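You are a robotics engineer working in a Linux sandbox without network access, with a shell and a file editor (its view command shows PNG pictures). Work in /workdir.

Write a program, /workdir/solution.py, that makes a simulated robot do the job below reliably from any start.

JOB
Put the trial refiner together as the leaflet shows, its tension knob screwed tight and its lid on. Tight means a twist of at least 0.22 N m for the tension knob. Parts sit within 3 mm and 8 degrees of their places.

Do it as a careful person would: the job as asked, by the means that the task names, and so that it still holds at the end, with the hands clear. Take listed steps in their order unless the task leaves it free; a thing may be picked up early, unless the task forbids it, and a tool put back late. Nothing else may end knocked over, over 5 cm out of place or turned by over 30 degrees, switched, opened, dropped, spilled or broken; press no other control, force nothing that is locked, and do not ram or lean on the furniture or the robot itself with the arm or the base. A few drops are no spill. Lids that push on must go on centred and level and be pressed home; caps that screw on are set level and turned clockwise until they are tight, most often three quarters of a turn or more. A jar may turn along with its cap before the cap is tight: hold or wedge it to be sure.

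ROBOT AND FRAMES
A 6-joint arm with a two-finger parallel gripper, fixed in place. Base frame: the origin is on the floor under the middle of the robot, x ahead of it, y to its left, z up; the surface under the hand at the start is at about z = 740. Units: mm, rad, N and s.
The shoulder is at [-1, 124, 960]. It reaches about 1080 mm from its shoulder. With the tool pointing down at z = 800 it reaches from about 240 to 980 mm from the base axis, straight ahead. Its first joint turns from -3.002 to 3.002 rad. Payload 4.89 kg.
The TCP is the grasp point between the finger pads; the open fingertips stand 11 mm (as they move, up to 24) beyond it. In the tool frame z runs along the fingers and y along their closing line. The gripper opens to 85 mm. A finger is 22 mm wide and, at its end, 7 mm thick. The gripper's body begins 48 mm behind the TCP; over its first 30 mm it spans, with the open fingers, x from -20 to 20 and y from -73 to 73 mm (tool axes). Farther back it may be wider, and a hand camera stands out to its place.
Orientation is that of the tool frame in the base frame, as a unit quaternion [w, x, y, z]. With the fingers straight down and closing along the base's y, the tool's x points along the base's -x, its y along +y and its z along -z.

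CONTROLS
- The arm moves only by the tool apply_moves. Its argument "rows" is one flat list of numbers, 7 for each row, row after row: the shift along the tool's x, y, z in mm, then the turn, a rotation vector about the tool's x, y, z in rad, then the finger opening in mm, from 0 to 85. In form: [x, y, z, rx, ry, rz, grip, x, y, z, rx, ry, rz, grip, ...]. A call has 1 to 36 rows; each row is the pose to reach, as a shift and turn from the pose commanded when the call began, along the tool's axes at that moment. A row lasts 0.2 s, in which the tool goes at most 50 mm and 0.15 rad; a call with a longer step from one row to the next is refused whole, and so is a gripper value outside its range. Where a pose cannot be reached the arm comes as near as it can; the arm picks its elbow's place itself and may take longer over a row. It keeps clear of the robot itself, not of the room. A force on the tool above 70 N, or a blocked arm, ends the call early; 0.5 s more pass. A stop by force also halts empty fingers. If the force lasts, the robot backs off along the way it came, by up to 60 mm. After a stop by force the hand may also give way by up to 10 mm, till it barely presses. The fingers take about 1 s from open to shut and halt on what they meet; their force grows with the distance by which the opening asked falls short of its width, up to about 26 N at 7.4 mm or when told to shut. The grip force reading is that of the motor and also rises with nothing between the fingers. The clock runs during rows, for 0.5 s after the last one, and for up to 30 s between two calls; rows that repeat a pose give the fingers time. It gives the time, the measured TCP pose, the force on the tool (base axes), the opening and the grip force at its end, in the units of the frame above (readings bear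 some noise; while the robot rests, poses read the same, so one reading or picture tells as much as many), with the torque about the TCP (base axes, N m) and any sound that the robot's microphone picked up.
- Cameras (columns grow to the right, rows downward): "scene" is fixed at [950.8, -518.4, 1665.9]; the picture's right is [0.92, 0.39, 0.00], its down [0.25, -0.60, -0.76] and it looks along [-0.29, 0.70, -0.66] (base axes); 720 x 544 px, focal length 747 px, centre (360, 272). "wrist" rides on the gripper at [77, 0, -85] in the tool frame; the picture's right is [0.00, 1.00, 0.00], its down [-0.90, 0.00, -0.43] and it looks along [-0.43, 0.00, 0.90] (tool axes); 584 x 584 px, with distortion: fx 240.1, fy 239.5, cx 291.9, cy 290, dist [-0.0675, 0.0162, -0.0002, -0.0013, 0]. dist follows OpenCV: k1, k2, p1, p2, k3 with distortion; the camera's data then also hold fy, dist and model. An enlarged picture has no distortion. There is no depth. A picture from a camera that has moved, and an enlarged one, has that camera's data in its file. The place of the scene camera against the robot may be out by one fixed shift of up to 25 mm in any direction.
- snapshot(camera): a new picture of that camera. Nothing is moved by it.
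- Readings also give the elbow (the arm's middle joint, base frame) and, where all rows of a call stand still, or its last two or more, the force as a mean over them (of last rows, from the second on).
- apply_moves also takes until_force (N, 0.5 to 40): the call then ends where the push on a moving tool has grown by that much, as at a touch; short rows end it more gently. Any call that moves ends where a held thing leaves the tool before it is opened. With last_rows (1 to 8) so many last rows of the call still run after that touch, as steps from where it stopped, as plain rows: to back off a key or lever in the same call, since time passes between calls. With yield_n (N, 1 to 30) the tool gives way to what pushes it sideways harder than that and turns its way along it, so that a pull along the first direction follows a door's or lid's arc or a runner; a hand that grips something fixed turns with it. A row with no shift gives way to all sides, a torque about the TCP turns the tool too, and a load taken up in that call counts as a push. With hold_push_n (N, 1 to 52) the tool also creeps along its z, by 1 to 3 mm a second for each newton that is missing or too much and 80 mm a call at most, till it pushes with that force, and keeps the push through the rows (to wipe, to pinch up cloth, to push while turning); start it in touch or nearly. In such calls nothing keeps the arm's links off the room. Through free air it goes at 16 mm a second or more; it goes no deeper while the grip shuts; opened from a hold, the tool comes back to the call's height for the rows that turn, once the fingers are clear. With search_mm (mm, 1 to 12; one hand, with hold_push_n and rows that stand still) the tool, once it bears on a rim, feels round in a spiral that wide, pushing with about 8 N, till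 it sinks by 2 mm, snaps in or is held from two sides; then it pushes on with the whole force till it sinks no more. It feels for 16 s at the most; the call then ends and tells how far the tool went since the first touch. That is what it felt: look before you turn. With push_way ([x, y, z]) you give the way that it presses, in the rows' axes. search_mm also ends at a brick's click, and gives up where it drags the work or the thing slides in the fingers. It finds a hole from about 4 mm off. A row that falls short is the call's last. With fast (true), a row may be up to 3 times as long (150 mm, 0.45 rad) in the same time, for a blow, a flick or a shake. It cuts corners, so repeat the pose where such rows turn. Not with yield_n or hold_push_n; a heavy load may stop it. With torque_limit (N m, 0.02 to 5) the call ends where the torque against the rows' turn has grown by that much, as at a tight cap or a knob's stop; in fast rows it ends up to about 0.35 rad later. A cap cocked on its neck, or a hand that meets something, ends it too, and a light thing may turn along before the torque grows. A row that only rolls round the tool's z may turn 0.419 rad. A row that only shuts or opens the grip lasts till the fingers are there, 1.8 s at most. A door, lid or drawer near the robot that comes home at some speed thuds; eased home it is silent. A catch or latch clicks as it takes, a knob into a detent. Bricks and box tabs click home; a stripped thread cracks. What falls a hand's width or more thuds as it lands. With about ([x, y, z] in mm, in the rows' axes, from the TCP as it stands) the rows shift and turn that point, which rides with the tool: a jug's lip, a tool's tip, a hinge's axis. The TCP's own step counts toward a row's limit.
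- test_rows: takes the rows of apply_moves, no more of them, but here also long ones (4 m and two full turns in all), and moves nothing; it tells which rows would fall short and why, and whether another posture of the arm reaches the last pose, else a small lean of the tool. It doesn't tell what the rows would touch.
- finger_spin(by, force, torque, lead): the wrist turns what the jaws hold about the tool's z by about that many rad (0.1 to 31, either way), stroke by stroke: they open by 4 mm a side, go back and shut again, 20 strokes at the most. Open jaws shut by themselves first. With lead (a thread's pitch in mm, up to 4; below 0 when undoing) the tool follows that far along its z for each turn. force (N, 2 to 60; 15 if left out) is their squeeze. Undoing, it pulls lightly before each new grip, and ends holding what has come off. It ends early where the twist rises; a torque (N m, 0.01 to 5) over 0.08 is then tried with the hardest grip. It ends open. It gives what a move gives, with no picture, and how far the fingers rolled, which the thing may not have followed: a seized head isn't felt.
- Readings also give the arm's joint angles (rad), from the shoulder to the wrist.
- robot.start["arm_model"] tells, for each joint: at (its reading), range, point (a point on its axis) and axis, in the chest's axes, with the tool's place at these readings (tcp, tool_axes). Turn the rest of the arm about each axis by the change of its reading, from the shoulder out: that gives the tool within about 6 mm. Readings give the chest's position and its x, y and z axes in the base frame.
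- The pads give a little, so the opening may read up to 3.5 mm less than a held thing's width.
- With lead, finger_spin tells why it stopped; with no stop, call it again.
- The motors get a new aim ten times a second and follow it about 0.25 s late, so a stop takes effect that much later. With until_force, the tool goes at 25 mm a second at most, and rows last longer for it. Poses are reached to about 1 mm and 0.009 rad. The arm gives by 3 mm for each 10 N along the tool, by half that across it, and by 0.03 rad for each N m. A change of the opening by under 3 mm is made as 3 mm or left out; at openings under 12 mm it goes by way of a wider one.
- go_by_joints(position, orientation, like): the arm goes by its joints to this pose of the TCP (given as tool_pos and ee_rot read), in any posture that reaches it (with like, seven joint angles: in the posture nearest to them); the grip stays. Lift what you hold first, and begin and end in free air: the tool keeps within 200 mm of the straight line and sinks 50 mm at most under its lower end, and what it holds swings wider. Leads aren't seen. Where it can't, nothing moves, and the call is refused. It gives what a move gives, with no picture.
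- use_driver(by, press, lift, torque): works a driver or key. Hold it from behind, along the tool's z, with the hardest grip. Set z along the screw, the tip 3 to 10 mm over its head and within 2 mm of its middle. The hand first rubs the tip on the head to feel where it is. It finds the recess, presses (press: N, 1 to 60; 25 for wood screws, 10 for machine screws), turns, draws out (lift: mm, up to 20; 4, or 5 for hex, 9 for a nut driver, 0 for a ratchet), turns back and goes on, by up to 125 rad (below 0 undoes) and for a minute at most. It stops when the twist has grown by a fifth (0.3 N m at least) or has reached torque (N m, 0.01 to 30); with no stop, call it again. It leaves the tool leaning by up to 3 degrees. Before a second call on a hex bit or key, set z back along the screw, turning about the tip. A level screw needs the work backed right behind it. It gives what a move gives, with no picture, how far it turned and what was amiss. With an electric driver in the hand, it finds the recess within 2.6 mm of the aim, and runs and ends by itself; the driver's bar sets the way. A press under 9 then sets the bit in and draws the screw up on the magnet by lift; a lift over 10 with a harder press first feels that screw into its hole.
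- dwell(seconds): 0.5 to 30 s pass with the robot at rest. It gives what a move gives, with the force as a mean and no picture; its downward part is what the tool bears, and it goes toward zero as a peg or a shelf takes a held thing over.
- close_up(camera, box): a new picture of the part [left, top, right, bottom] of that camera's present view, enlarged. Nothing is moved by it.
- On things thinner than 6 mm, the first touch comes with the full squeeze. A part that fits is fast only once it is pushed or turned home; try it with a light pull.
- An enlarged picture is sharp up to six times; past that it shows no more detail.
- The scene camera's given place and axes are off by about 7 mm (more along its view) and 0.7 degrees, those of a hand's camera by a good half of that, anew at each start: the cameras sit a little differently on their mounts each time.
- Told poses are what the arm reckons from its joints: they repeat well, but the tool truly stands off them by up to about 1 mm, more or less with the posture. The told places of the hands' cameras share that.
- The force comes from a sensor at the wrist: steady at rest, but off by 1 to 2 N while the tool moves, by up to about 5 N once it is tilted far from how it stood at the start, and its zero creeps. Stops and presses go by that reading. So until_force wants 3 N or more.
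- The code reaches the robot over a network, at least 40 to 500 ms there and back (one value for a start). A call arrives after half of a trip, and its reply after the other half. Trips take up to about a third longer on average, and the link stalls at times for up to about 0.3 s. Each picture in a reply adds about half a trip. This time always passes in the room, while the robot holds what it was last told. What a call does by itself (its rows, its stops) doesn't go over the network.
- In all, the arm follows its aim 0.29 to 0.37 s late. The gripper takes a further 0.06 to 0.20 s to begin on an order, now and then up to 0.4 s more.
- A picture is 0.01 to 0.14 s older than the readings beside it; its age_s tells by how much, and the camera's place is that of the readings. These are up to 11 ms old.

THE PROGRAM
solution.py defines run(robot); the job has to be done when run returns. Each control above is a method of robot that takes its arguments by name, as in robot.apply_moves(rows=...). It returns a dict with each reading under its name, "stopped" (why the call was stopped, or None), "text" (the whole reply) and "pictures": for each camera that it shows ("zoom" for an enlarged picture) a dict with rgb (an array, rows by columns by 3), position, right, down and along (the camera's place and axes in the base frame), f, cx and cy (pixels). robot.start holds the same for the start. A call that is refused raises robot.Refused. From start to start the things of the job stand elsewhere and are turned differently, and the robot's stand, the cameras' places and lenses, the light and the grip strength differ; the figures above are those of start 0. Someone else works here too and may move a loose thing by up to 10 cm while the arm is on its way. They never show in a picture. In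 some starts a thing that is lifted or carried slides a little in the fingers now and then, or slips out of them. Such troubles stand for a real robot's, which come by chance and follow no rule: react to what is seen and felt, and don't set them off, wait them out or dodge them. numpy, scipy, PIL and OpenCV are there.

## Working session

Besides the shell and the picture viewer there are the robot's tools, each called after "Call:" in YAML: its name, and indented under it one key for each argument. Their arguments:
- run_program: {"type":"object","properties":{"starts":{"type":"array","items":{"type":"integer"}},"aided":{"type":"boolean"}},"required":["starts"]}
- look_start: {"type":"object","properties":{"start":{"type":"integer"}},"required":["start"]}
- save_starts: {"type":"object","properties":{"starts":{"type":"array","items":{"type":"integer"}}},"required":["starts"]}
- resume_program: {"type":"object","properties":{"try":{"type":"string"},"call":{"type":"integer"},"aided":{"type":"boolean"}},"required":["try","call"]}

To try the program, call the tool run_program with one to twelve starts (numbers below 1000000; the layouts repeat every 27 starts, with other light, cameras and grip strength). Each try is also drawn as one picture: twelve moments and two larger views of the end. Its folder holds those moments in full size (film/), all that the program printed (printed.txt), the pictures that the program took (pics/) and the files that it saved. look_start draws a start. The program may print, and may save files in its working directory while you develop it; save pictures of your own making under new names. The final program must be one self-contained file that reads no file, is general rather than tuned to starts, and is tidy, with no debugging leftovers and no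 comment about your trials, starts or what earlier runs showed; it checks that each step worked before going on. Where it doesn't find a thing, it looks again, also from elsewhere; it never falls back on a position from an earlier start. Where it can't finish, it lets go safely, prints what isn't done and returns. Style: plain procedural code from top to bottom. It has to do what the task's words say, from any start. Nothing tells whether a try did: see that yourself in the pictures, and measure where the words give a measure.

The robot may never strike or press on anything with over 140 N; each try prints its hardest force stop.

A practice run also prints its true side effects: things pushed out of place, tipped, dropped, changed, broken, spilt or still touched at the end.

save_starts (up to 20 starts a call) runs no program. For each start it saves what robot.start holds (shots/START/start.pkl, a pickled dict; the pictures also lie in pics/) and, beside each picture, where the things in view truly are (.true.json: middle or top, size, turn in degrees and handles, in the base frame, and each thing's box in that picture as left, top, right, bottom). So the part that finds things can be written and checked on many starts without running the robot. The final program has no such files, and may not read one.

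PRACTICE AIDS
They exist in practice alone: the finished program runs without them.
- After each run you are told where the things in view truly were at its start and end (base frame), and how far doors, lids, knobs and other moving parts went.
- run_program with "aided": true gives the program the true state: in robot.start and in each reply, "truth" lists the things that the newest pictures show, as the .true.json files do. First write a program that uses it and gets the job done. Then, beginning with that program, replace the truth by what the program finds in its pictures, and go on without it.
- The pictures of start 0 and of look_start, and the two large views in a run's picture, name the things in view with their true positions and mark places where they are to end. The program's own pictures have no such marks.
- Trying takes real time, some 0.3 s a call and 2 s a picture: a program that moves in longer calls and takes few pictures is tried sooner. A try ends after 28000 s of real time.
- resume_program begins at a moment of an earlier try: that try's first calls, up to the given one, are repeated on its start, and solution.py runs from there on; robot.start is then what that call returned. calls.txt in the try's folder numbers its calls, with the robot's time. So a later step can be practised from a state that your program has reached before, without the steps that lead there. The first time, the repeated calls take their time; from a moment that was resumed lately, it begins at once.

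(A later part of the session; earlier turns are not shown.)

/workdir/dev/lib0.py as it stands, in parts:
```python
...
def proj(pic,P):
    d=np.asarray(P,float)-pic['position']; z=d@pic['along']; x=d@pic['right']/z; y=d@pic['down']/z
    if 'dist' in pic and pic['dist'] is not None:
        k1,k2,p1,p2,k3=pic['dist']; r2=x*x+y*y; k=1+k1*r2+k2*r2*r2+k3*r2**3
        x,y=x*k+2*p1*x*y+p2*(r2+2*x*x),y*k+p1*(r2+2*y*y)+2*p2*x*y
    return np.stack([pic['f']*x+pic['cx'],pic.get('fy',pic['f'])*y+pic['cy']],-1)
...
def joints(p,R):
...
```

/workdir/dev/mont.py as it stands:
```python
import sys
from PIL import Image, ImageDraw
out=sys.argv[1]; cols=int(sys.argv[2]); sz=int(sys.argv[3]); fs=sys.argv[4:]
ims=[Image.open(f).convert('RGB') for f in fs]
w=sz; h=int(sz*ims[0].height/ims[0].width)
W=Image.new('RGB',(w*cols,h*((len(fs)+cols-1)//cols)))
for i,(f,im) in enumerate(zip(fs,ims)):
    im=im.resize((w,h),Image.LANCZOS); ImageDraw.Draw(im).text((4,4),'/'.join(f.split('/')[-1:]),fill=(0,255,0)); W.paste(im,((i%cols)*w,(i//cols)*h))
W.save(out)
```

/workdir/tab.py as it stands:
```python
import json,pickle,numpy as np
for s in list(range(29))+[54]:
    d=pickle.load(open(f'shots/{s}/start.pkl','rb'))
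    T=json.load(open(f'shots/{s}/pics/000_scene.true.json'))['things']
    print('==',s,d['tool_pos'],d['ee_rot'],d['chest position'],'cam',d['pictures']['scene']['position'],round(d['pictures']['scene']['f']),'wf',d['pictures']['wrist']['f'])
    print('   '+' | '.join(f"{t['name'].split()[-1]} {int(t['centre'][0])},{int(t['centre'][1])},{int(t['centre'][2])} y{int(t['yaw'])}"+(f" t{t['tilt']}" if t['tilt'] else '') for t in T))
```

```bash
cd /workdir; cat runs/008_start7/printed.txt
```

```text
start [-0.4 -0.1  0.2] [0.0, -0.15, 0.989, -0.001] [-0.429, 0.155, 0.0, 1.775, 1.932, 1.573, -0.73]
0 0.25 [-0.1  0.1 -0.1] [0.001, -0.149, 0.989, -0.002] [-0.429, 0.154, 0.0, 1.777, 1.934, 1.573, -0.728]
0 0.50 [-0.1  0.1 -0.1] [0.001, -0.149, 0.989, -0.002] [-0.429, 0.154, 0.0, 1.777, 1.934, 1.573, -0.728]
0 0.75 [-0.1  0.1 -0.1] [0.001, -0.149, 0.989, -0.002] [-0.429, 0.154, 0.0, 1.777, 1.934, 1.573, -0.728]
0 1.00 [1.4 0.  0.1] [0.001, -0.149, 0.989, -0.002] [-0.429, 0.15, 0.0, 1.78, 1.936, 1.573, -0.73]
0 1.25 [ 1.3 -0.   0.2] [0.001, -0.149, 0.989, -0.002] [-0.429, 0.152, 0.0, 1.78, 1.936, 1.573, -0.73]
0 1.50 [1.4 0.  0.2] [0.001, -0.149, 0.989, -0.002] [-0.429, 0.152, 0.0, 1.78, 1.936, 1.573, -0.73]
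0 1.75 [1.4 0.  0.2] [0.001, -0.149, 0.989, -0.002] [-0.429, 0.152, 0.0, 1.78, 1.936, 1.573, -0.73]
0 2.00 [1.4 0.  0.2] [0.001, -0.149, 0.989, -0.002] [-0.429, 0.152, 0.0, 1.78, 1.936, 1.573, -0.73]
0 2.25 [1.4 0.  0.2] [0.001, -0.149, 0.989, -0.002] [-0.429, 0.152, 0.0, 1.78, 1.936, 1.573, -0.73]
0 2.50 [ 2.3 -0.4  0. ] [0.001, -0.149, 0.989, -0.002] [-0.431, 0.15, 0.0, 1.782, 1.936, 1.573, -0.731]
0 2.75 [ 2.2 -0.5  0. ] [0.001, -0.149, 0.989, -0.002] [-0.431, 0.15, 0.0, 1.782, 1.936, 1.573, -0.731]
0 3.00 [ 2.2 -0.5  0. ] [0.001, -0.149, 0.989, -0.002] [-0.431, 0.15, 0.0, 1.782, 1.936, 1.573, -0.731]
0 2.75 [ 2.2 -0.5  0. ] [0.001, -0.149, 0.989, -0.002] [-0.431, 0.15, 0.0, 1.782, 1.936, 1.573, -0.731]
0 2.50 [ 2.2 -0.5  0. ] [0.001, -0.149, 0.989, -0.002] [-0.431, 0.15, 0.0, 1.782, 1.936, 1.573, -0.731]
0 2.25 [ 2.2 -0.5  0. ] [0.001, -0.149, 0.989, -0.002] [-0.431, 0.15, 0.0, 1.782, 1.936, 1.573, -0.731]
0 2.00 [1.2 0.1 0.2] [0.0, -0.149, 0.989, -0.002] [-0.429, 0.152, 0.0, 1.78, 1.936, 1.573, -0.73]
0 1.75 [1.3 0.1 0.2] [0.001, -0.149, 0.989, -0.002] [-0.429, 0.152, 0.0, 1.78, 1.936, 1.573, -0.73]
0 1.50 [1.3 0.1 0.2] [0.001, -0.149, 0.989, -0.002] [-0.429, 0.152, 0.0, 1.78, 1.936, 1.573, -0.73]
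0 1.25 [1.3 0.1 0.2] [0.001, -0.149, 0.989, -0.002] [-0.429, 0.152, 0.0, 1.78, 1.936, 1.573, -0.73]
0 1.00 [1.3 0.1 0.2] [0.001, -0.149, 0.989, -0.002] [-0.429, 0.152, 0.0, 1.78, 1.936, 1.573, -0.73]
0 0.75 [1.3 0.1 0.2] [0.001, -0.149, 0.989, -0.002] [-0.429, 0.152, 0.0, 1.78, 1.936, 1.573, -0.73]
0 0.50 [-0.3  0.1  0.2] [0.0, -0.149, 0.989, -0.002] [-0.428, 0.155, 0.0, 1.777, 1.934, 1.573, -0.728]
0 0.25 [-0.2  0.2  0.1] [0.001, -0.149, 0.989, -0.002] [-0.429, 0.154, 0.0, 1.777, 1.934, 1.573, -0.728]
0 0.00 [-0.2  0.2  0.1] [0.001, -0.149, 0.989, -0.002] [-0.429, 0.154, 0.0, 1.777, 1.934, 1.573, -0.728]
1 0.25 [-0.2  0.2  0.1] [0.001, -0.149, 0.989, -0.002] [-0.429, 0.154, 0.0, 1.777, 1.934, 1.573, -0.728]
1 0.50 [-0.2  0.2  0.1] [0.001, -0.149, 0.989, -0.002] [-0.429, 0.154, 0.0, 1.777, 1.934, 1.573, -0.728]
1 0.75 [-0.3  0.1  0.1] [0.001, -0.149, 0.989, -0.002] [-0.429, 0.154, 0.0, 1.777, 1.934, 1.573, -0.728]
1 1.00 [0.5 1.  0.1] [0.001, -0.149, 0.989, -0.002] [-0.428, 0.152, 0.0, 1.78, 1.936, 1.573, -0.726]
1 1.25 [0.5 1.  0.1] [0.001, -0.149, 0.989, -0.002] [-0.428, 0.152, 0.0, 1.78, 1.936, 1.573, -0.728]
1 1.50 [-0.3  1.5  0.4] [0.0, -0.149, 0.989, -0.002] [-0.426, 0.154, 0.0, 1.778, 1.936, 1.573, -0.724]
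1 1.75 [-0.3  1.5  0.4] [0.001, -0.149, 0.989, -0.002] [-0.426, 0.154, 0.0, 1.778, 1.936, 1.573, -0.724]
1 2.00 [-0.3  1.5  0.3] [0.001, -0.149, 0.989, -0.002] [-0.426, 0.154, 0.0, 1.778, 1.936, 1.573, -0.724]
1 2.25 [-0.3  1.5  0.4] [0.001, -0.149, 0.989, -0.002] [-0.426, 0.154, 0.0, 1.778, 1.936, 1.573, -0.724]
1 2.50 [0.2 2.6 0. ] [0.001, -0.149, 0.989, -0.002] [-0.426, 0.15, 0.0, 1.782, 1.936, 1.573, -0.724]
1 2.75 [0.2 2.6 0.1] [0.001, -0.149, 0.989, -0.002] [-0.426, 0.152, 0.0, 1.78, 1.936, 1.573, -0.724]
1 3.00 [0.2 2.6 0.1] [0.001, -0.149, 0.989, -0.002] [-0.426, 0.152, 0.0, 1.78, 1.936, 1.573, -0.724]
1 2.75 [0.2 2.6 0.1] [0.001, -0.149, 0.989, -0.002] [-0.426, 0.152, 0.0, 1.78, 1.936, 1.573, -0.724]
1 2.50 [0.2 2.6 0.1] [0.001, -0.149, 0.989, -0.002] [-0.426, 0.152, 0.0, 1.78, 1.936, 1.573, -0.724]
1 2.25 [0.2 2.6 0.1] [0.001, -0.149, 0.989, -0.002] [-0.426, 0.152, 0.0, 1.78, 1.936, 1.573, -0.724]
1 2.00 [-0.4  1.3  0.3] [0.0, -0.149, 0.989, -0.002] [-0.426, 0.154, 0.0, 1.778, 1.934, 1.573, -0.724]
1 1.75 [-0.3  1.5  0.2] [0.001, -0.149, 0.989, -0.002] [-0.426, 0.154, 0.0, 1.778, 1.936, 1.573, -0.724]
1 1.50 [-0.3  1.5  0.3] [0.001, -0.149, 0.989, -0.002] [-0.426, 0.154, 0.0, 1.778, 1.936, 1.573, -0.724]
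1 1.25 [-0.3  1.5  0.3] [0.001, -0.149, 0.989, -0.002] [-0.426, 0.154, 0.0, 1.778, 1.936, 1.573, -0.724]
1 1.00 [-0.3  1.5  0.3] [0.001, -0.149, 0.989, -0.002] [-0.426, 0.154, 0.0, 1.778, 1.936, 1.573, -0.724]
1 0.75 [0.4 0.7 0.2] [0.001, -0.149, 0.989, -0.002] [-0.428, 0.152, 0.0, 1.78, 1.936, 1.573, -0.728]
1 0.50 [0.4 0.8 0.3] [0.001, -0.149, 0.989, -0.002] [-0.428, 0.152, 0.0, 1.78, 1.936, 1.573, -0.728]
1 0.25 [-0.1 -0.1  0.4] [0.001, -0.149, 0.989, -0.002] [-0.429, 0.155, 0.0, 1.777, 1.934, 1.573, -0.728]
1 0.00 [0.  0.  0.4] [0.001, -0.149, 0.989, -0.002] [-0.428, 0.154, 0.0, 1.777, 1.936, 1.573, -0.728]
2 0.25 [-0.1 -0.   0.4] [0.001, -0.149, 0.989, -0.002] [-0.428, 0.154, 0.0, 1.777, 1.936, 1.573, -0.728]
2 0.50 [-0.1 -0.   0.4] [0.001, -0.149, 0.989, -0.002] [-0.428, 0.154, 0.0, 1.777, 1.936, 1.573, -0.728]
2 0.75 [-0.1 -0.   0.4] [0.001, -0.149, 0.989, -0.002] [-0.428, 0.154, 0.0, 1.777, 1.936, 1.573, -0.728]
2 1.00 [0.  0.  1.3] [0.0, -0.149, 0.989, -0.002] [-0.428, 0.155, 0.0, 1.778, 1.937, 1.573, -0.728]
2 1.25 [-0.1 -0.   1.3] [0.001, -0.149, 0.989, -0.002] [-0.428, 0.155, 0.0, 1.778, 1.937, 1.573, -0.728]
2 1.50 [-0.1 -0.   1.3] [0.001, -0.149, 0.989, -0.002] [-0.428, 0.155, 0.0, 1.778, 1.937, 1.573, -0.728]
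2 1.75 [-0.1 -0.   1.3] [0.001, -0.149, 0.989, -0.002] [-0.428, 0.155, 0.0, 1.778, 1.937, 1.573, -0.728]
2 2.00 [-0.1 -0.   1.3] [0.001, -0.149, 0.989, -0.002] [-0.428, 0.155, 0.0, 1.778, 1.937, 1.573, -0.728]
2 2.25 [-0.1 -0.   1.3] [0.001, -0.149, 0.989, -0.002] [-0.428, 0.155, 0.0, 1.778, 1.937, 1.573, -0.728]
2 2.50 [-0.2  0.3  2.3] [0.001, -0.149, 0.989, -0.002] [-0.428, 0.155, 0.0, 1.78, 1.941, 1.573, -0.728]
2 2.75 [-0.2  0.3  2.2] [0.001, -0.149, 0.989, -0.002] [-0.428, 0.155, 0.0, 1.78, 1.941, 1.573, -0.728]
2 3.00 [-0.2  0.3  2.2] [0.001, -0.149, 0.989, -0.002] [-0.428, 0.155, 0.0, 1.78, 1.941, 1.573, -0.728]
2 2.75 [-0.2  0.3  2.2] [0.001, -0.149, 0.989, -0.002] [-0.428, 0.155, 0.0, 1.78, 1.941, 1.573, -0.728]
2 2.50 [-0.2  0.3  2.2] [0.001, -0.149, 0.989, -0.002] [-0.428, 0.155, 0.0, 1.78, 1.941, 1.573, -0.728]
2 2.25 [-0.2  0.3  2.2] [0.001, -0.149, 0.989, -0.002] [-0.428, 0.155, 0.0, 1.78, 1.941, 1.573, -0.728]
2 2.00 [-0.3  0.   1.1] [0.001, -0.149, 0.989, -0.002] [-0.428, 0.155, 0.0, 1.778, 1.937, 1.573, -0.728]
2 1.75 [-0.2  0.   1.1] [0.001, -0.149, 0.989, -0.002] [-0.428, 0.155, 0.0, 1.778, 1.937, 1.573, -0.728]
2 1.50 [-0.2  0.   1.1] [0.001, -0.149, 0.989, -0.002] [-0.428, 0.155, 0.0, 1.778, 1.937, 1.573, -0.728]
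2 1.25 [-0.2  0.   1.1] [0.001, -0.149, 0.989, -0.002] [-0.428, 0.155, 0.0, 1.778, 1.937, 1.573, -0.728]
2 1.00 [-0.2  0.   1.1] [0.001, -0.149, 0.989, -0.002] [-0.428, 0.155, 0.0, 1.778, 1.937, 1.573, -0.728]
2 0.75 [-0.1 -0.   0.1] [0.001, -0.149, 0.989, -0.002] [-0.428, 0.154, 0.0, 1.777, 1.936, 1.573, -0.728]
2 0.50 [-0.1 -0.   0.2] [0.001, -0.149, 0.989, -0.002] [-0.428, 0.154, 0.0, 1.777, 1.936, 1.573, -0.728]
2 0.25 [-0.1 -0.   0.1] [0.001, -0.149, 0.989, -0.002] [-0.428, 0.154, 0.0, 1.777, 1.936, 1.573, -0.728]
2 0.00 [-0.1 -0.   0.1] [0.001, -0.149, 0.989, -0.002] [-0.428, 0.154, 0.0, 1.777, 1.936, 1.573, -0.728]
rz 0.003 [-0.1 -0.   0.1] [0.001, -0.149, 0.989, -0.002] [-0.428, 0.154, 0.0, 1.777, 1.936, 1.573, -0.728]
rz 0.006 [-0.1 -0.   0.1] [0.001, -0.149, 0.989, -0.002] [-0.428, 0.154, 0.0, 1.777, 1.936, 1.573, -0.728]
rz 0.009 [-0.1 -0.   0.2] [0.001, -0.144, 0.99, -0.002] [-0.428, 0.154, 0.0, 1.777, 1.936, 1.573, -0.717]
rz 0.012 [-0.1 -0.   0.1] [0.001, -0.144, 0.99, -0.002] [-0.428, 0.154, 0.0, 1.777, 1.936, 1.573, -0.719]
rz 0.015 [-0.1 -0.   0.2] [0.001, -0.144, 0.99, -0.002] [-0.428, 0.154, 0.0, 1.777, 1.936, 1.573, -0.719]
rz 0.018 [-0.1 -0.   0.2] [0.001, -0.14, 0.99, -0.001] [-0.428, 0.154, 0.0, 1.777, 1.936, 1.573, -0.71]
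rz 0.021 [-0.1 -0.   0.2] [0.001, -0.14, 0.99, -0.001] [-0.428, 0.154, 0.0, 1.777, 1.936, 1.573, -0.71]
rz 0.024 [-0.1 -0.   0.2] [0.001, -0.14, 0.99, -0.001] [-0.428, 0.154, 0.0, 1.777, 1.936, 1.573, -0.71]
rz 0.021 [-0.1 -0.   0.2] [0.001, -0.14, 0.99, -0.001] [-0.428, 0.154, 0.0, 1.777, 1.936, 1.573, -0.71]
rz 0.018 [-0.1 -0.   0.2] [0.001, -0.14, 0.99, -0.001] [-0.428, 0.154, 0.0, 1.777, 1.936, 1.573, -0.71]
rz 0.015 [-0.1 -0.   0.2] [0.001, -0.14, 0.99, -0.001] [-0.428, 0.154, 0.0, 1.777, 1.936, 1.573, -0.71]
rz 0.012 [-0.1 -0.   0.2] [0.001, -0.144, 0.99, -0.002] [-0.428, 0.154, 0.0, 1.777, 1.936, 1.573, -0.719]
rz 0.009 [-0.1 -0.   0.2] [0.001, -0.144, 0.99, -0.002] [-0.428, 0.154, 0.0, 1.777, 1.936, 1.573, -0.719]
rz 0.006 [-0.1 -0.   0.2] [0.001, -0.144, 0.99, -0.002] [-0.428, 0.154, 0.0, 1.777, 1.936, 1.573, -0.719]
rz 0.003 [-0.1 -0.   0.2] [0.001, -0.149, 0.989, -0.001] [-0.428, 0.154, 0.0, 1.777, 1.936, 1.573, -0.728]
rz 0.000 [-0.1 -0.   0.2] [0.001, -0.149, 0.989, -0.001] [-0.428, 0.154, 0.0, 1.777, 1.936, 1.573, -0.728]
up [  0.    0.3 -20.8] [0.001, -0.149, 0.989, -0.001] [-0.428, 0.138, 0.0, 1.74, 1.881, 1.573, -0.728]
down [-0.5  0.3  0. ] [0.0, -0.149, 0.989, -0.002] [-0.428, 0.154, 0.0, 1.777, 1.934, 1.573, -0.728]
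up [ -0.    0.1 -20.1] [0.001, -0.149, 0.989, -0.001] [-0.428, 0.138, 0.0, 1.742, 1.883, 1.573, -0.728]
down [-0.3 -0.1  0.6] [0.0, -0.149, 0.989, -0.002] [-0.428, 0.155, 0.0, 1.777, 1.934, 1.573, -0.728]
up [  0.1   0.3 -20.2] [0.001, -0.149, 0.989, -0.001] [-0.428, 0.138, 0.0, 1.742, 1.883, 1.573, -0.728]
down [-0.3  0.   0.6] [0.0, -0.149, 0.989, -0.002] [-0.428, 0.155, 0.0, 1.777, 1.936, 1.573, -0.728]
up [ -0.3   0.1 -20.3] [0.001, -0.149, 0.989, -0.001] [-0.428, 0.138, 0.0, 1.742, 1.883, 1.573, -0.728]
down [-0.7 -0.1  0.4] [0.0, -0.149, 0.989, -0.002] [-0.428, 0.155, 0.0, 1.777, 1.934, 1.573, -0.728]
up [ -0.3   0.1 -20.1] [0.001, -0.149, 0.989, -0.001] [-0.428, 0.138, 0.0, 1.74, 1.883, 1.573, -0.728]
down [-0.3 -0.2  0. ] [0.0, -0.149, 0.989, -0.002] [-0.428, 0.155, 0.0, 1.777, 1.934, 1.573, -0.728]
zero [-0.2 -0.2 -0.4] [0.001, -0.149, 0.989, -0.001] [-0.428, 0.154, 0.0, 1.777, 1.934, 1.573, -0.728]
zero [-0.2 -0.2 -0.4] [0.001, -0.149, 0.989, -0.001] [-0.428, 0.154, 0.0, 1.777, 1.934, 1.573, -0.728]
zero [-0.2 -0.2 -0.3] [0.001, -0.149, 0.989, -0.001] [-0.428, 0.154, 0.0, 1.777, 1.934, 1.573, -0.728]
```

View /tmp/m0.png

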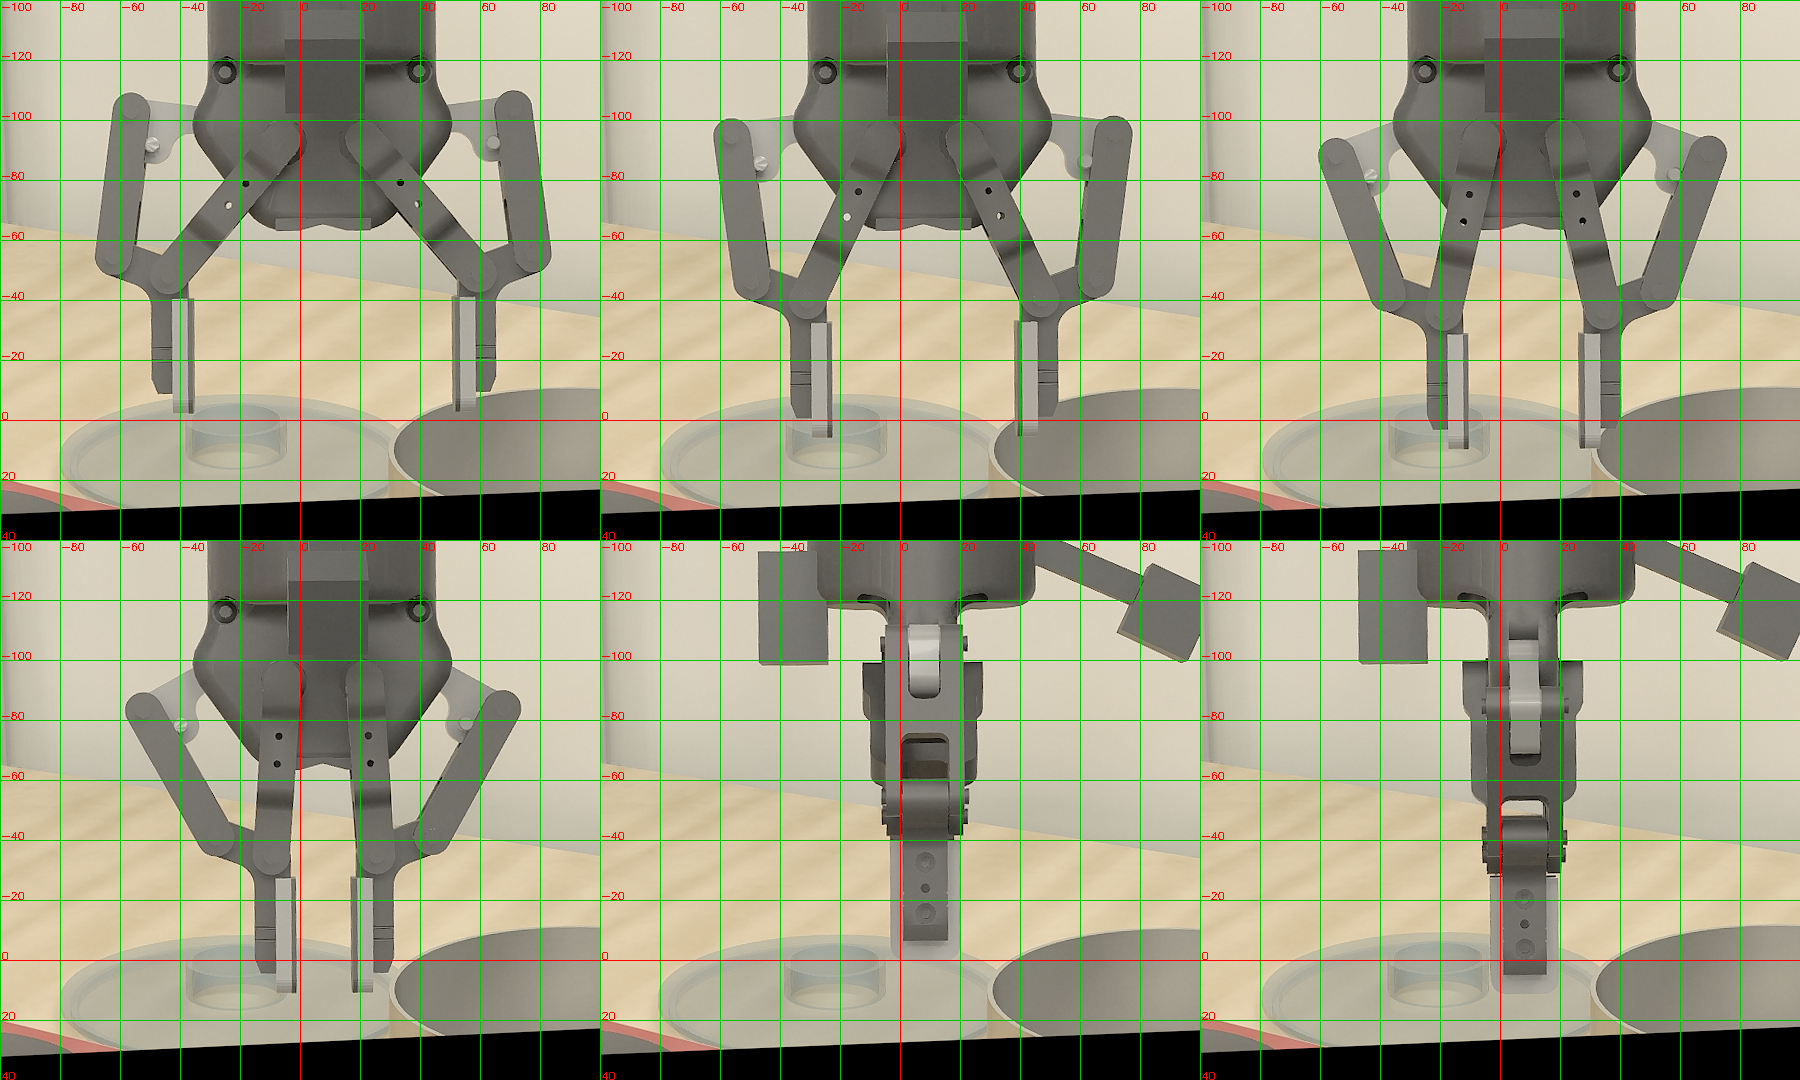

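View /tmp/m1.png

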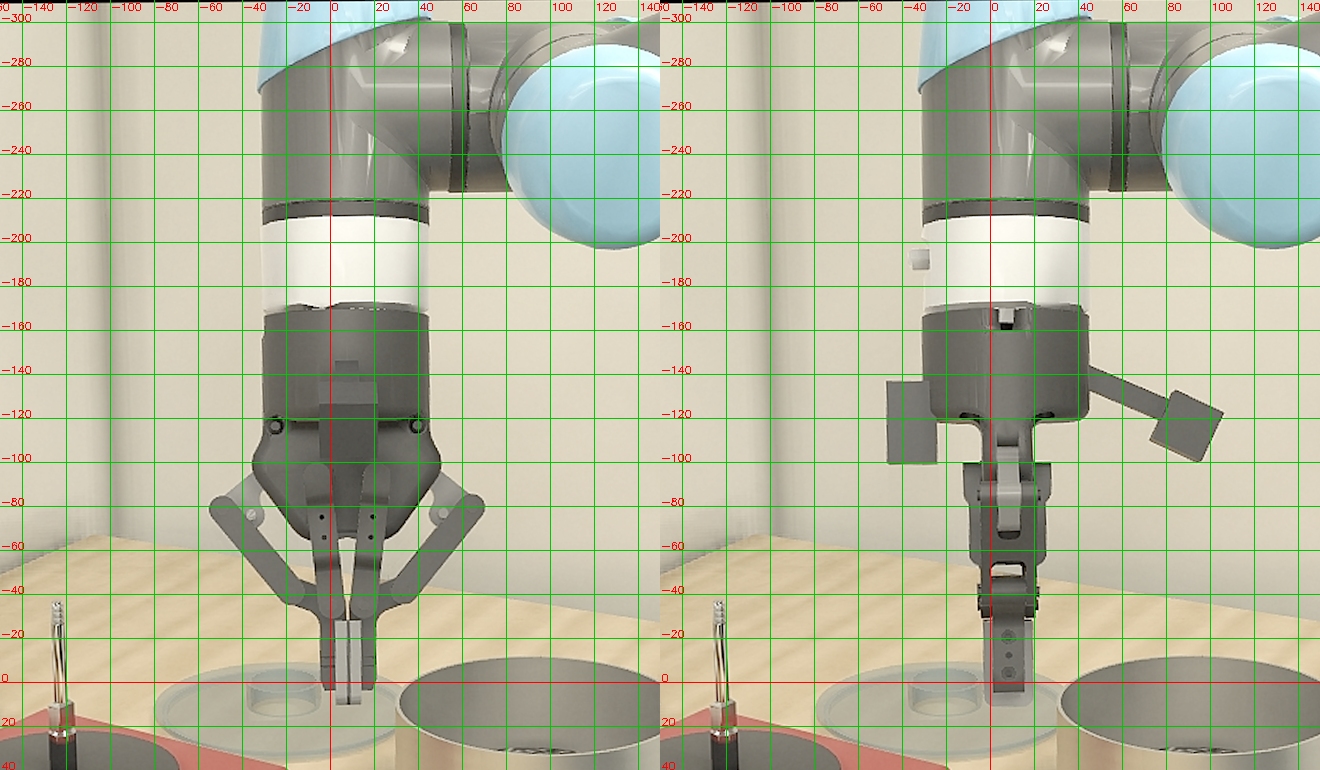

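```bash
cd /workdir
python3 - <<'E'
import pickle,numpy as np
for s in range(0,29,3):
    d=pickle.load(open(f'shots/{s}/start.pkl','rb')); w=d['pictures']['wrist']; a=d['arm_model']
    R=np.array(a['tool_axes']).T
    print(s,np.round(R.T@(w['position']-d['tool_pos']),1),np.round(R.T@w['along'],4),np.round(R.T@w['right'],4),w['f'],w['fy'],w['cx'],w['cy'],w['dist'])
E
cat > dev/geo.py <<'E'
import numpy as np, cv2
from scipy.spatial.transform import Rotation
def shift(x=0.0,y=0.0,z=0.0):
    T=np.eye(4); T[:3,3]=x,y,z; return T
def turn(x=0.0,y=0.0,z=0.0):
    T=np.eye(4); T[:3,:3]=Rotation.from_rotvec([x,y,z]).as_matrix(); return T
def nudge(v): return shift(*v[:3])@turn(*v[3:6])
def put(T,P): return np.asarray(P,float)@T[:3,:3].T+T[:3,3]
inv=np.linalg.inv
def box(x0,x1,y0,y1,z0,z1): return ('box',np.array([x0+x1,y0+y1,z0+z1])/2,np.abs([x1-x0,y1-y0,z1-z0])/2)
def tube(r,bore,z0,z1,lobe=0): return ('tube',np.array([0,0,(z0+z1)/2]),np.array([r,bore,(z1-z0)/2,lobe]))
def gap(shape,P):
    best=np.full(P.shape[:-1],1e3)
    for kind,c,h in shape:
        Q=P-c
        if kind=='box': d=np.abs(Q)-h
        else:
            r=np.hypot(Q[...,0],Q[...,1]); out=h[0]+(h[3]*np.cos(6*np.arctan2(Q[...,1],Q[...,0])) if h[3] else 0)
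            d=np.stack([np.maximum(r-out,h[1]-r if h[1] else -1e3),np.abs(Q[...,2])-h[2]],-1)
        best=np.minimum(best,np.linalg.norm(np.maximum(d,0),axis=-1)+np.minimum(d.max(-1),0))
    return best
def lines(shape,eye,pitch,like=None):
    L=[]
    for i,(kind,c,h) in enumerate(shape):
        h0=(like or shape)[i][2]
        if kind=='box':
            for k in range(3):
                n=max(2,int(2*h0[k]/pitch))
                for a in (-1,1):
                    for b in (-1,1):
                        L.append(c+np.roll(np.stack([np.linspace(-1,1,n+1),np.full(n+1,a),np.full(n+1,b)],1),k,1)*h)
        else:
            for r,r0,lobe in ((h[0],h0[0],h[3]),(h[1],h0[1],0)):
                if r0:
                    t=np.linspace(0,2*np.pi,max(24,int(2*np.pi*r0/pitch))+1); rr=r+lobe*np.cos(6*t)
                    for s in (-1,1): L.append(c+np.stack([rr*np.cos(t),rr*np.sin(t),0*t+s*h[2]],1))
            e=eye-c; side=np.arccos(min(1,h[0]/np.hypot(e[0],e[1])))
            if not h[3]:
                z=np.linspace(-h[2],h[2],max(2,int(2*h0[2]/pitch))+1)
                for t in np.arctan2(e[1],e[0])+np.array([side,-side]):
                    L.append(c+np.stack([0*z+h[0]*np.cos(t),0*z+h[0]*np.sin(t),z],1))
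    return np.vstack([(l[1:]+l[:-1])/2 for l in L]),np.vstack([l[1:]-l[:-1] for l in L])
def seen(shape,P,eye):
    d=eye-P; d/=np.linalg.norm(d,axis=1)[:,None]
    s=np.geomspace(0.8,130,36)
    return gap(shape,P[:,None]+d[:,None]*s[:,None]).min(1)>-0.15
def told(pic):
    T=np.eye(4); T[:3]=np.stack([pic['right'],pic['down'],pic['along'],pic['position']],1); return T
def pix(pic,Q):
    x=Q[...,0]/Q[...,2]; y=Q[...,1]/Q[...,2]
    if pic.get('dist') is not None:
        k1,k2,p1,p2,k3=pic['dist']; r2=x*x+y*y; k=1+k1*r2+k2*r2*r2+k3*r2**3
        x,y=x*k+2*p1*x*y+p2*(r2+2*x*x),y*k+p1*(r2+2*y*y)+2*p2*x*y
    return np.stack([pic['f']*x+pic['cx'],pic.get('fy',pic['f'])*y+pic['cy']],-1)
def match(pic,C,P,D,reach):
    Q=put(C,P); uv=pix(pic,Q); t=pix(pic,put(C,P+D))-uv
    ln=np.linalg.norm(t,axis=1)+1e-9; n=np.stack([t[:,1],-t[:,0]],1)/ln[:,None]
    k=pic['f']/np.median(Q[:,2]); step=max(0.5,reach*k/10)
    if 'lin' not in pic: pic['lin']=np.sqrt(pic['rgb'].astype(np.float32)+10)
    im=cv2.GaussianBlur(pic['lin'],(0,0),max(0.7,0.7*step))
    o=np.arange(-11,12)*step
    g=(uv[:,None,None]+n[:,None,None]*o[None,:,None,None]+t[:,None,None]*np.linspace(-.5,.5,5)[:,None]).astype(np.float32)
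    c=cv2.remap(im,g[...,0].reshape(len(P),-1),g[...,1].reshape(len(P),-1),cv2.INTER_LINEAR,borderMode=cv2.BORDER_REPLICATE).reshape(len(P),23,5,3).mean(2)
    e=np.linalg.norm(c[:,2:]-c[:,:-2],axis=2)
    sc=e*np.exp(-0.5*(np.arange(-10,11)/6)**2); pk=(e[:,1:-1]>=e[:,2:])&(e[:,1:-1]>=e[:,:-2])
    i=np.argmax(sc[:,1:-1]*pk,1)+1; a=np.arange(len(P)); l,m,r=e[a,i-1],e[a,i],e[a,i+1]
    off=(i-10+np.clip(0.5*(l-r)/(l-2*m+r-1e-6),-.5,.5))*step
    H,W=im.shape[:2]; ok=(uv[:,0]>4)&(uv[:,0]<W-5)&(uv[:,1]>4)&(uv[:,1]<H-5)&pk.any(1)&(ln>0.25*k*np.linalg.norm(D,axis=1))
    return uv+n*off[:,None],n,np.clip(m/0.6-0.15,0,1)*ok,k
E
cat > dev/meas.py <<'E'
import sys,pickle; sys.path.insert(0,'dev')
from geo import *
from scipy.optimize import least_squares
R='runs/006_start1/'
L=lambda n: pickle.load(open(R+n+'.pkl','rb'))
rad=np.radians
par=dict(c0=0,c1=0,c2=0,c3=0,c4=0,c5=0,
 dx=517,dy=-173,dz=740,dR=93,dr=90,dfl=10,dbR=14,dbr=8.7,dbz=24,
 sx=607,sy=38,sz=740,sR=15,sr=8.7,
 kx=60,ky=-708,kz=740,ka=rad(6),kr=4.6,
 ox=94,oy=-792,oz=740,oR=13,orr=4.5,
 cx=174,cy=-456,cz=740,ca=rad(-135),cY=39,cy2=32,cX=71.5,cx2=64,cx3=26,cx4=14.5,cn=5.5,cnz=8,chy=12,chx=7.5,chh=5,cs=3.5,cS=8.5,ce=79.5,
 bx=418,by=-414,ba=rad(-44),bh=790,pR=70,pz=798,fR=8,fz=826,qx=7,qy=4.5,qz=846,rR=4,tz=918)
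def things(p):
    g=lambda *k:[p[x] for x in k]
    car=[]
    for s in (-1,1):
        car+=[box(-p['cX'],p['cX'],s*p['cy2'],s*p['cY'],0,18),box(s*p['chx'],s*p['cx4'],-p['chy'],p['chy'],0,18),box(-p['chx'],p['chx'],s*p['chh'],s*p['chy'],0,18),box(-p['cS'],p['cS'],s*p['ce'],s*84,0,18)]
        for t in (-1,1): car+=[box(t*p['cs'],t*p['cS'],s*p['cY'],s*p['ce'],0,18),box(s*p['cx2'],s*p['cX'],t*p['cn'],t*p['cy2'],0,17),box(s*p['cx4'],s*p['cx3'],t*p['cn'],t*p['cy2'],0,17)]
        car+=[box(s*p['cx2'],s*p['cX'],-p['cn'],p['cn'],0,p['cnz']),box(s*p['cx4'],s*p['cx3'],-p['cn'],p['cn'],0,p['cnz'])]
    return {'drum':(shift(*g('dx','dy','dz')),[tube(p['dR'],p['dr'],0,76),tube(p['dr'],p['dbR'],0,p['dfl']),tube(p['dbR'],p['dbr'],0,p['dbz'])],['drum_a','drum_b','drum_c']),
     'seal':(shift(*g('sx','sy','sz')),[tube(p['sR'],p['sr'],0,6)],['seal_a','seal_b']),
     'block':(shift(*g('kx','ky','kz'))@turn(z=p['ka']),[box(-25,25,-12,12,0,14),tube(p['kr'],0,13.9,14)],['block0_a','block0_b']),
     'collar':(shift(*g('ox','oy','oz')),[tube(p['oR'],p['orr'],0,8)],['collar0_a','collar0_b']),
     'car':(shift(*g('cx','cy','cz'))@turn(z=p['ca']),car,['car_a','car_a2','car_b','car_c','car_d']),
     'base':(shift(p['bx'],p['by'],0)@turn(z=p['ba']),[box(-100,100,-100,100,742,p['bh']),tube(p['pR'],0,p['bh'],p['pz']),tube(p['fR'],0,p['pz'],p['fz']),box(-p['qx'],p['qx'],-p['qy'],p['qy'],p['fz'],p['qz']),tube(p['rR'],0,p['qz'],p['tz'])],['base_a','base_b','base_c','base_d'])}
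def solve(par,things,reaches,free=None,out='/tmp/m0.png'):
    pics={n:L(n) for t in things(par).values() for n in t[2]}
    keys=free or list(par); 
    for reach in reaches:
        T0=things(par); M=[]
        for nm,(T,sh,ps) in T0.items():
            for n in ps:
                C=inv(told(pics[n])@nudge([par[f'c{i}'] for i in range(6)]))@T; eye=inv(C)[:3,3]
                P,D=lines(sh,eye,2.5); v=seen(sh,P,eye)&(put(T,P)[:,2]>742)
                uv,nn,w,k=match(pics[n],C,P[v],D[v],reach); M.append((nm,n,eye,v,uv,nn,w,k))
        x0=np.array([par[k] for k in keys],float)
        def res(x,parts=False):
            p={**par,**dict(zip(keys,x))}; TT=things(p); o=[]
            for nm,n,eye,v,uv,nn,w,k in M:
                T,sh,_=TT[nm]; C=inv(told(pics[n])@nudge([p[f'c{i}'] for i in range(6)]))@T
                P,_=lines(sh,eye,2.5,T0[nm][1]); o.append(((pix(pics[n],put(C,P[v]))-uv)*nn).sum(1)/k*w)
            return o if parts else np.concatenate(o+[(x-x0)*0.02])
        x=least_squares(res,x0,loss='cauchy',f_scale=max(reach/5,0.15),x_scale='jac',max_nfev=8).x; par.update(zip(keys,x))
    ims=[]
    for (nm,n,eye,v,uv,nn,w,k),r in zip(M,res(x,True)):
        T,sh,_=things(par)[nm]; C=inv(told(pics[n])@nudge([par[f'c{i}'] for i in range(6)]))@T
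        P,_=lines(sh,eye,2.5,T0[nm][1]); im=pics[n]['rgb'].copy()
        for q,ww in zip(pix(pics[n],put(C,P[v])),w): cv2.circle(im,(int(q[0]*8),int(q[1]*8)),10,(0,255,0) if ww>.5 else (255,0,255),-1,cv2.LINE_AA,3)
        cv2.imwrite(f'/tmp/o_{n}.png',im[:,:,::-1]); print(n,round(float(np.median(np.abs(r[w>.5]))),2),end='; ')
    print(); print({k:round(float(par[k]),4 if abs(par[k])<0.1 else 2) for k in keys})
if __name__=='__main__':
    solve(par,things,(6,5,4,3,2,1.5,1,1)); pickle.dump(par,open('/tmp/par.pkl','wb'))
E
time python3 dev/meas.py; python3 dev/mont.py /tmp/m0.png 3 584 /tmp/o_{base_a,base_b,drum_b,car_a,car_d,drum_c}.png
```

```text
0 [ 77.8  -0.3 -84.4] [-0.4298  0.0017  0.903 ] [ 0.0017  1.     -0.0011] 240.1 239.5 291.9 290.0 [-0.0675  0.0162 -0.0002 -0.0013  0.    ]
3 [ 76.8   1.  -84.6] [-0.4296 -0.0011  0.9031] [-3.0e-04  1.0e+00  1.1e-03] 240.1 239.5 291.9 290.0 [-0.0675  0.0162 -0.0002 -0.0013  0.    ]
6 [ 77.5   0.4 -84.3] [-4.305e-01  2.000e-04  9.026e-01] [ 2.e-04  1.e+00 -1.e-04] 240.1 239.5 291.9 290.0 [-0.0675  0.0162 -0.0002 -0.0013  0.    ]
9 [ 77.3   0.5 -84.6] [-4.300e-01  7.000e-04  9.029e-01] [ 1.4e-03  1.0e+00 -1.0e-04] 240.1 239.5 291.9 290.0 [-0.0675  0.0162 -0.0002 -0.0013  0.    ]
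12 [ 77.6  -0.1 -84.7] [-4.289e-01 -8.000e-04  9.033e-01] [-1.5e-03  1.0e+00  2.0e-04] 240.1 239.5 291.9 290.0 [-0.0675  0.0162 -0.0002 -0.0013  0.    ]
15 [ 77.2  -0.8 -84.8] [-4.305e-01  6.000e-04  9.026e-01] [-0.001   1.     -0.0012] 240.1 239.5 291.9 290.0 [-0.0675  0.0162 -0.0002 -0.0013  0.    ]
18 [ 77.2  -0.6 -84.6] [-0.4305 -0.0016  0.9026] [4.0e-04 1.0e+00 1.9e-03] 240.1 239.5 291.9 290.0 [-0.0675  0.0162 -0.0002 -0.0013  0.    ]
21 [ 76.2  -0.4 -84.8] [-4.287e-01 -2.000e-04  9.034e-01] [-0.e+00  1.e+00  3.e-04] 240.1 239.5 291.9 290.0 [-0.0675  0.0162 -0.0002 -0.0013  0.    ]
24 [ 76.2   0.4 -84.6] [-0.4301 -0.0011  0.9028] [-5.0e-04  1.0e+00  1.1e-03] 240.1 239.5 291.9 290.0 [-0.0675  0.0162 -0.0002 -0.0013  0.    ]
27 [ 77.2   0.7 -84.6] [-4.293e-01  6.000e-04  9.031e-01] [ 3.e-04  1.e+00 -5.e-04] 240.1 239.5 291.9 290.0 [-0.0675  0.0162 -0.0002 -0.0013  0.    ]
drum_a 0.05; drum_b 0.08; drum_c 0.25; seal_a 0.1; seal_b 0.1; block0_a 0.08; block0_b 0.06; collar0_a nan; collar0_b nan; car_a 0.08; car_a2 0.08; car_b 0.12; car_c 0.15; car_d 0.09; base_a 0.14; base_b 0.21; base_c 0.23; base_d 0.31; 
{'c0': -0.48, 'c1': 3.59, 'c2': 14.38, 'c3': -0.0023, 'c4': 0.0033, 'c5': -0.0026, 'dx': 517.78, 'dy': -173.19, 'dz': 740.73, 'dR': 90.64, 'dr': 90.65, 'dfl': 9.96, 'dbR': 14.06, 'dbr': 11.09, 'dbz': 26.74, 'sx': 608.11, 'sy': 37.52, 'sz': 739.99, 'sR': 15.18, 'sr': 8.85, 'kx': 60.54, 'ky': -707.94, 'kz': 740.08, 'ka': 0.1, 'kr': 4.56, 'ox': 95.54, 'oy': -809.89, 'oz': 1484.88, 'oR': 7.07, 'orr': -386.59, 'cx': 174.29, 'cy': -456.08, 'cz': 739.66, 'ca': -2.36, 'cY': 39.2, 'cy2': 32.39, 'cX': 71.93, 'cx2': 63.73, 'cx3': 26.76, 'cx4': 14.56, 'cn': 5.78, 'cnz': 6.19, 'chy': 12.25, 'chx': 7.54, 'chh': 4.93, 'cs': 2.53, 'cS': 2.55, 'ce': 79.54, 'bx': 419.51, 'by': -414.55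, 'ba': -0.78, 'bh': 797.77, 'pR': 70.12, 'pz': 808.68, 'fR': 8.17, 'fz': 834.83, 'qx': 7.62, 'qy': 4.29, 'qz': 854.77, 'rR': 3.7, 'tz': 916.31}/workdir/dev/geo.py:37: RuntimeWarning: invalid value encountered in arccos
  e=eye-c; side=np.arccos(min(1,h[0]/np.hypot(e[0],e[1])))
numpy/_core/fromnumeric.py:3860: RuntimeWarning: Mean of empty slice.
  return _methods._mean(a, axis=axis, dtype=dtype,
numpy/_core/_methods.py:144: RuntimeWarning: invalid value encountered in scalar divide
  ret = ret.dtype.type(ret / rcount)

real	1m49.616s
user	1m57.622s
sys	0m0.567s
```

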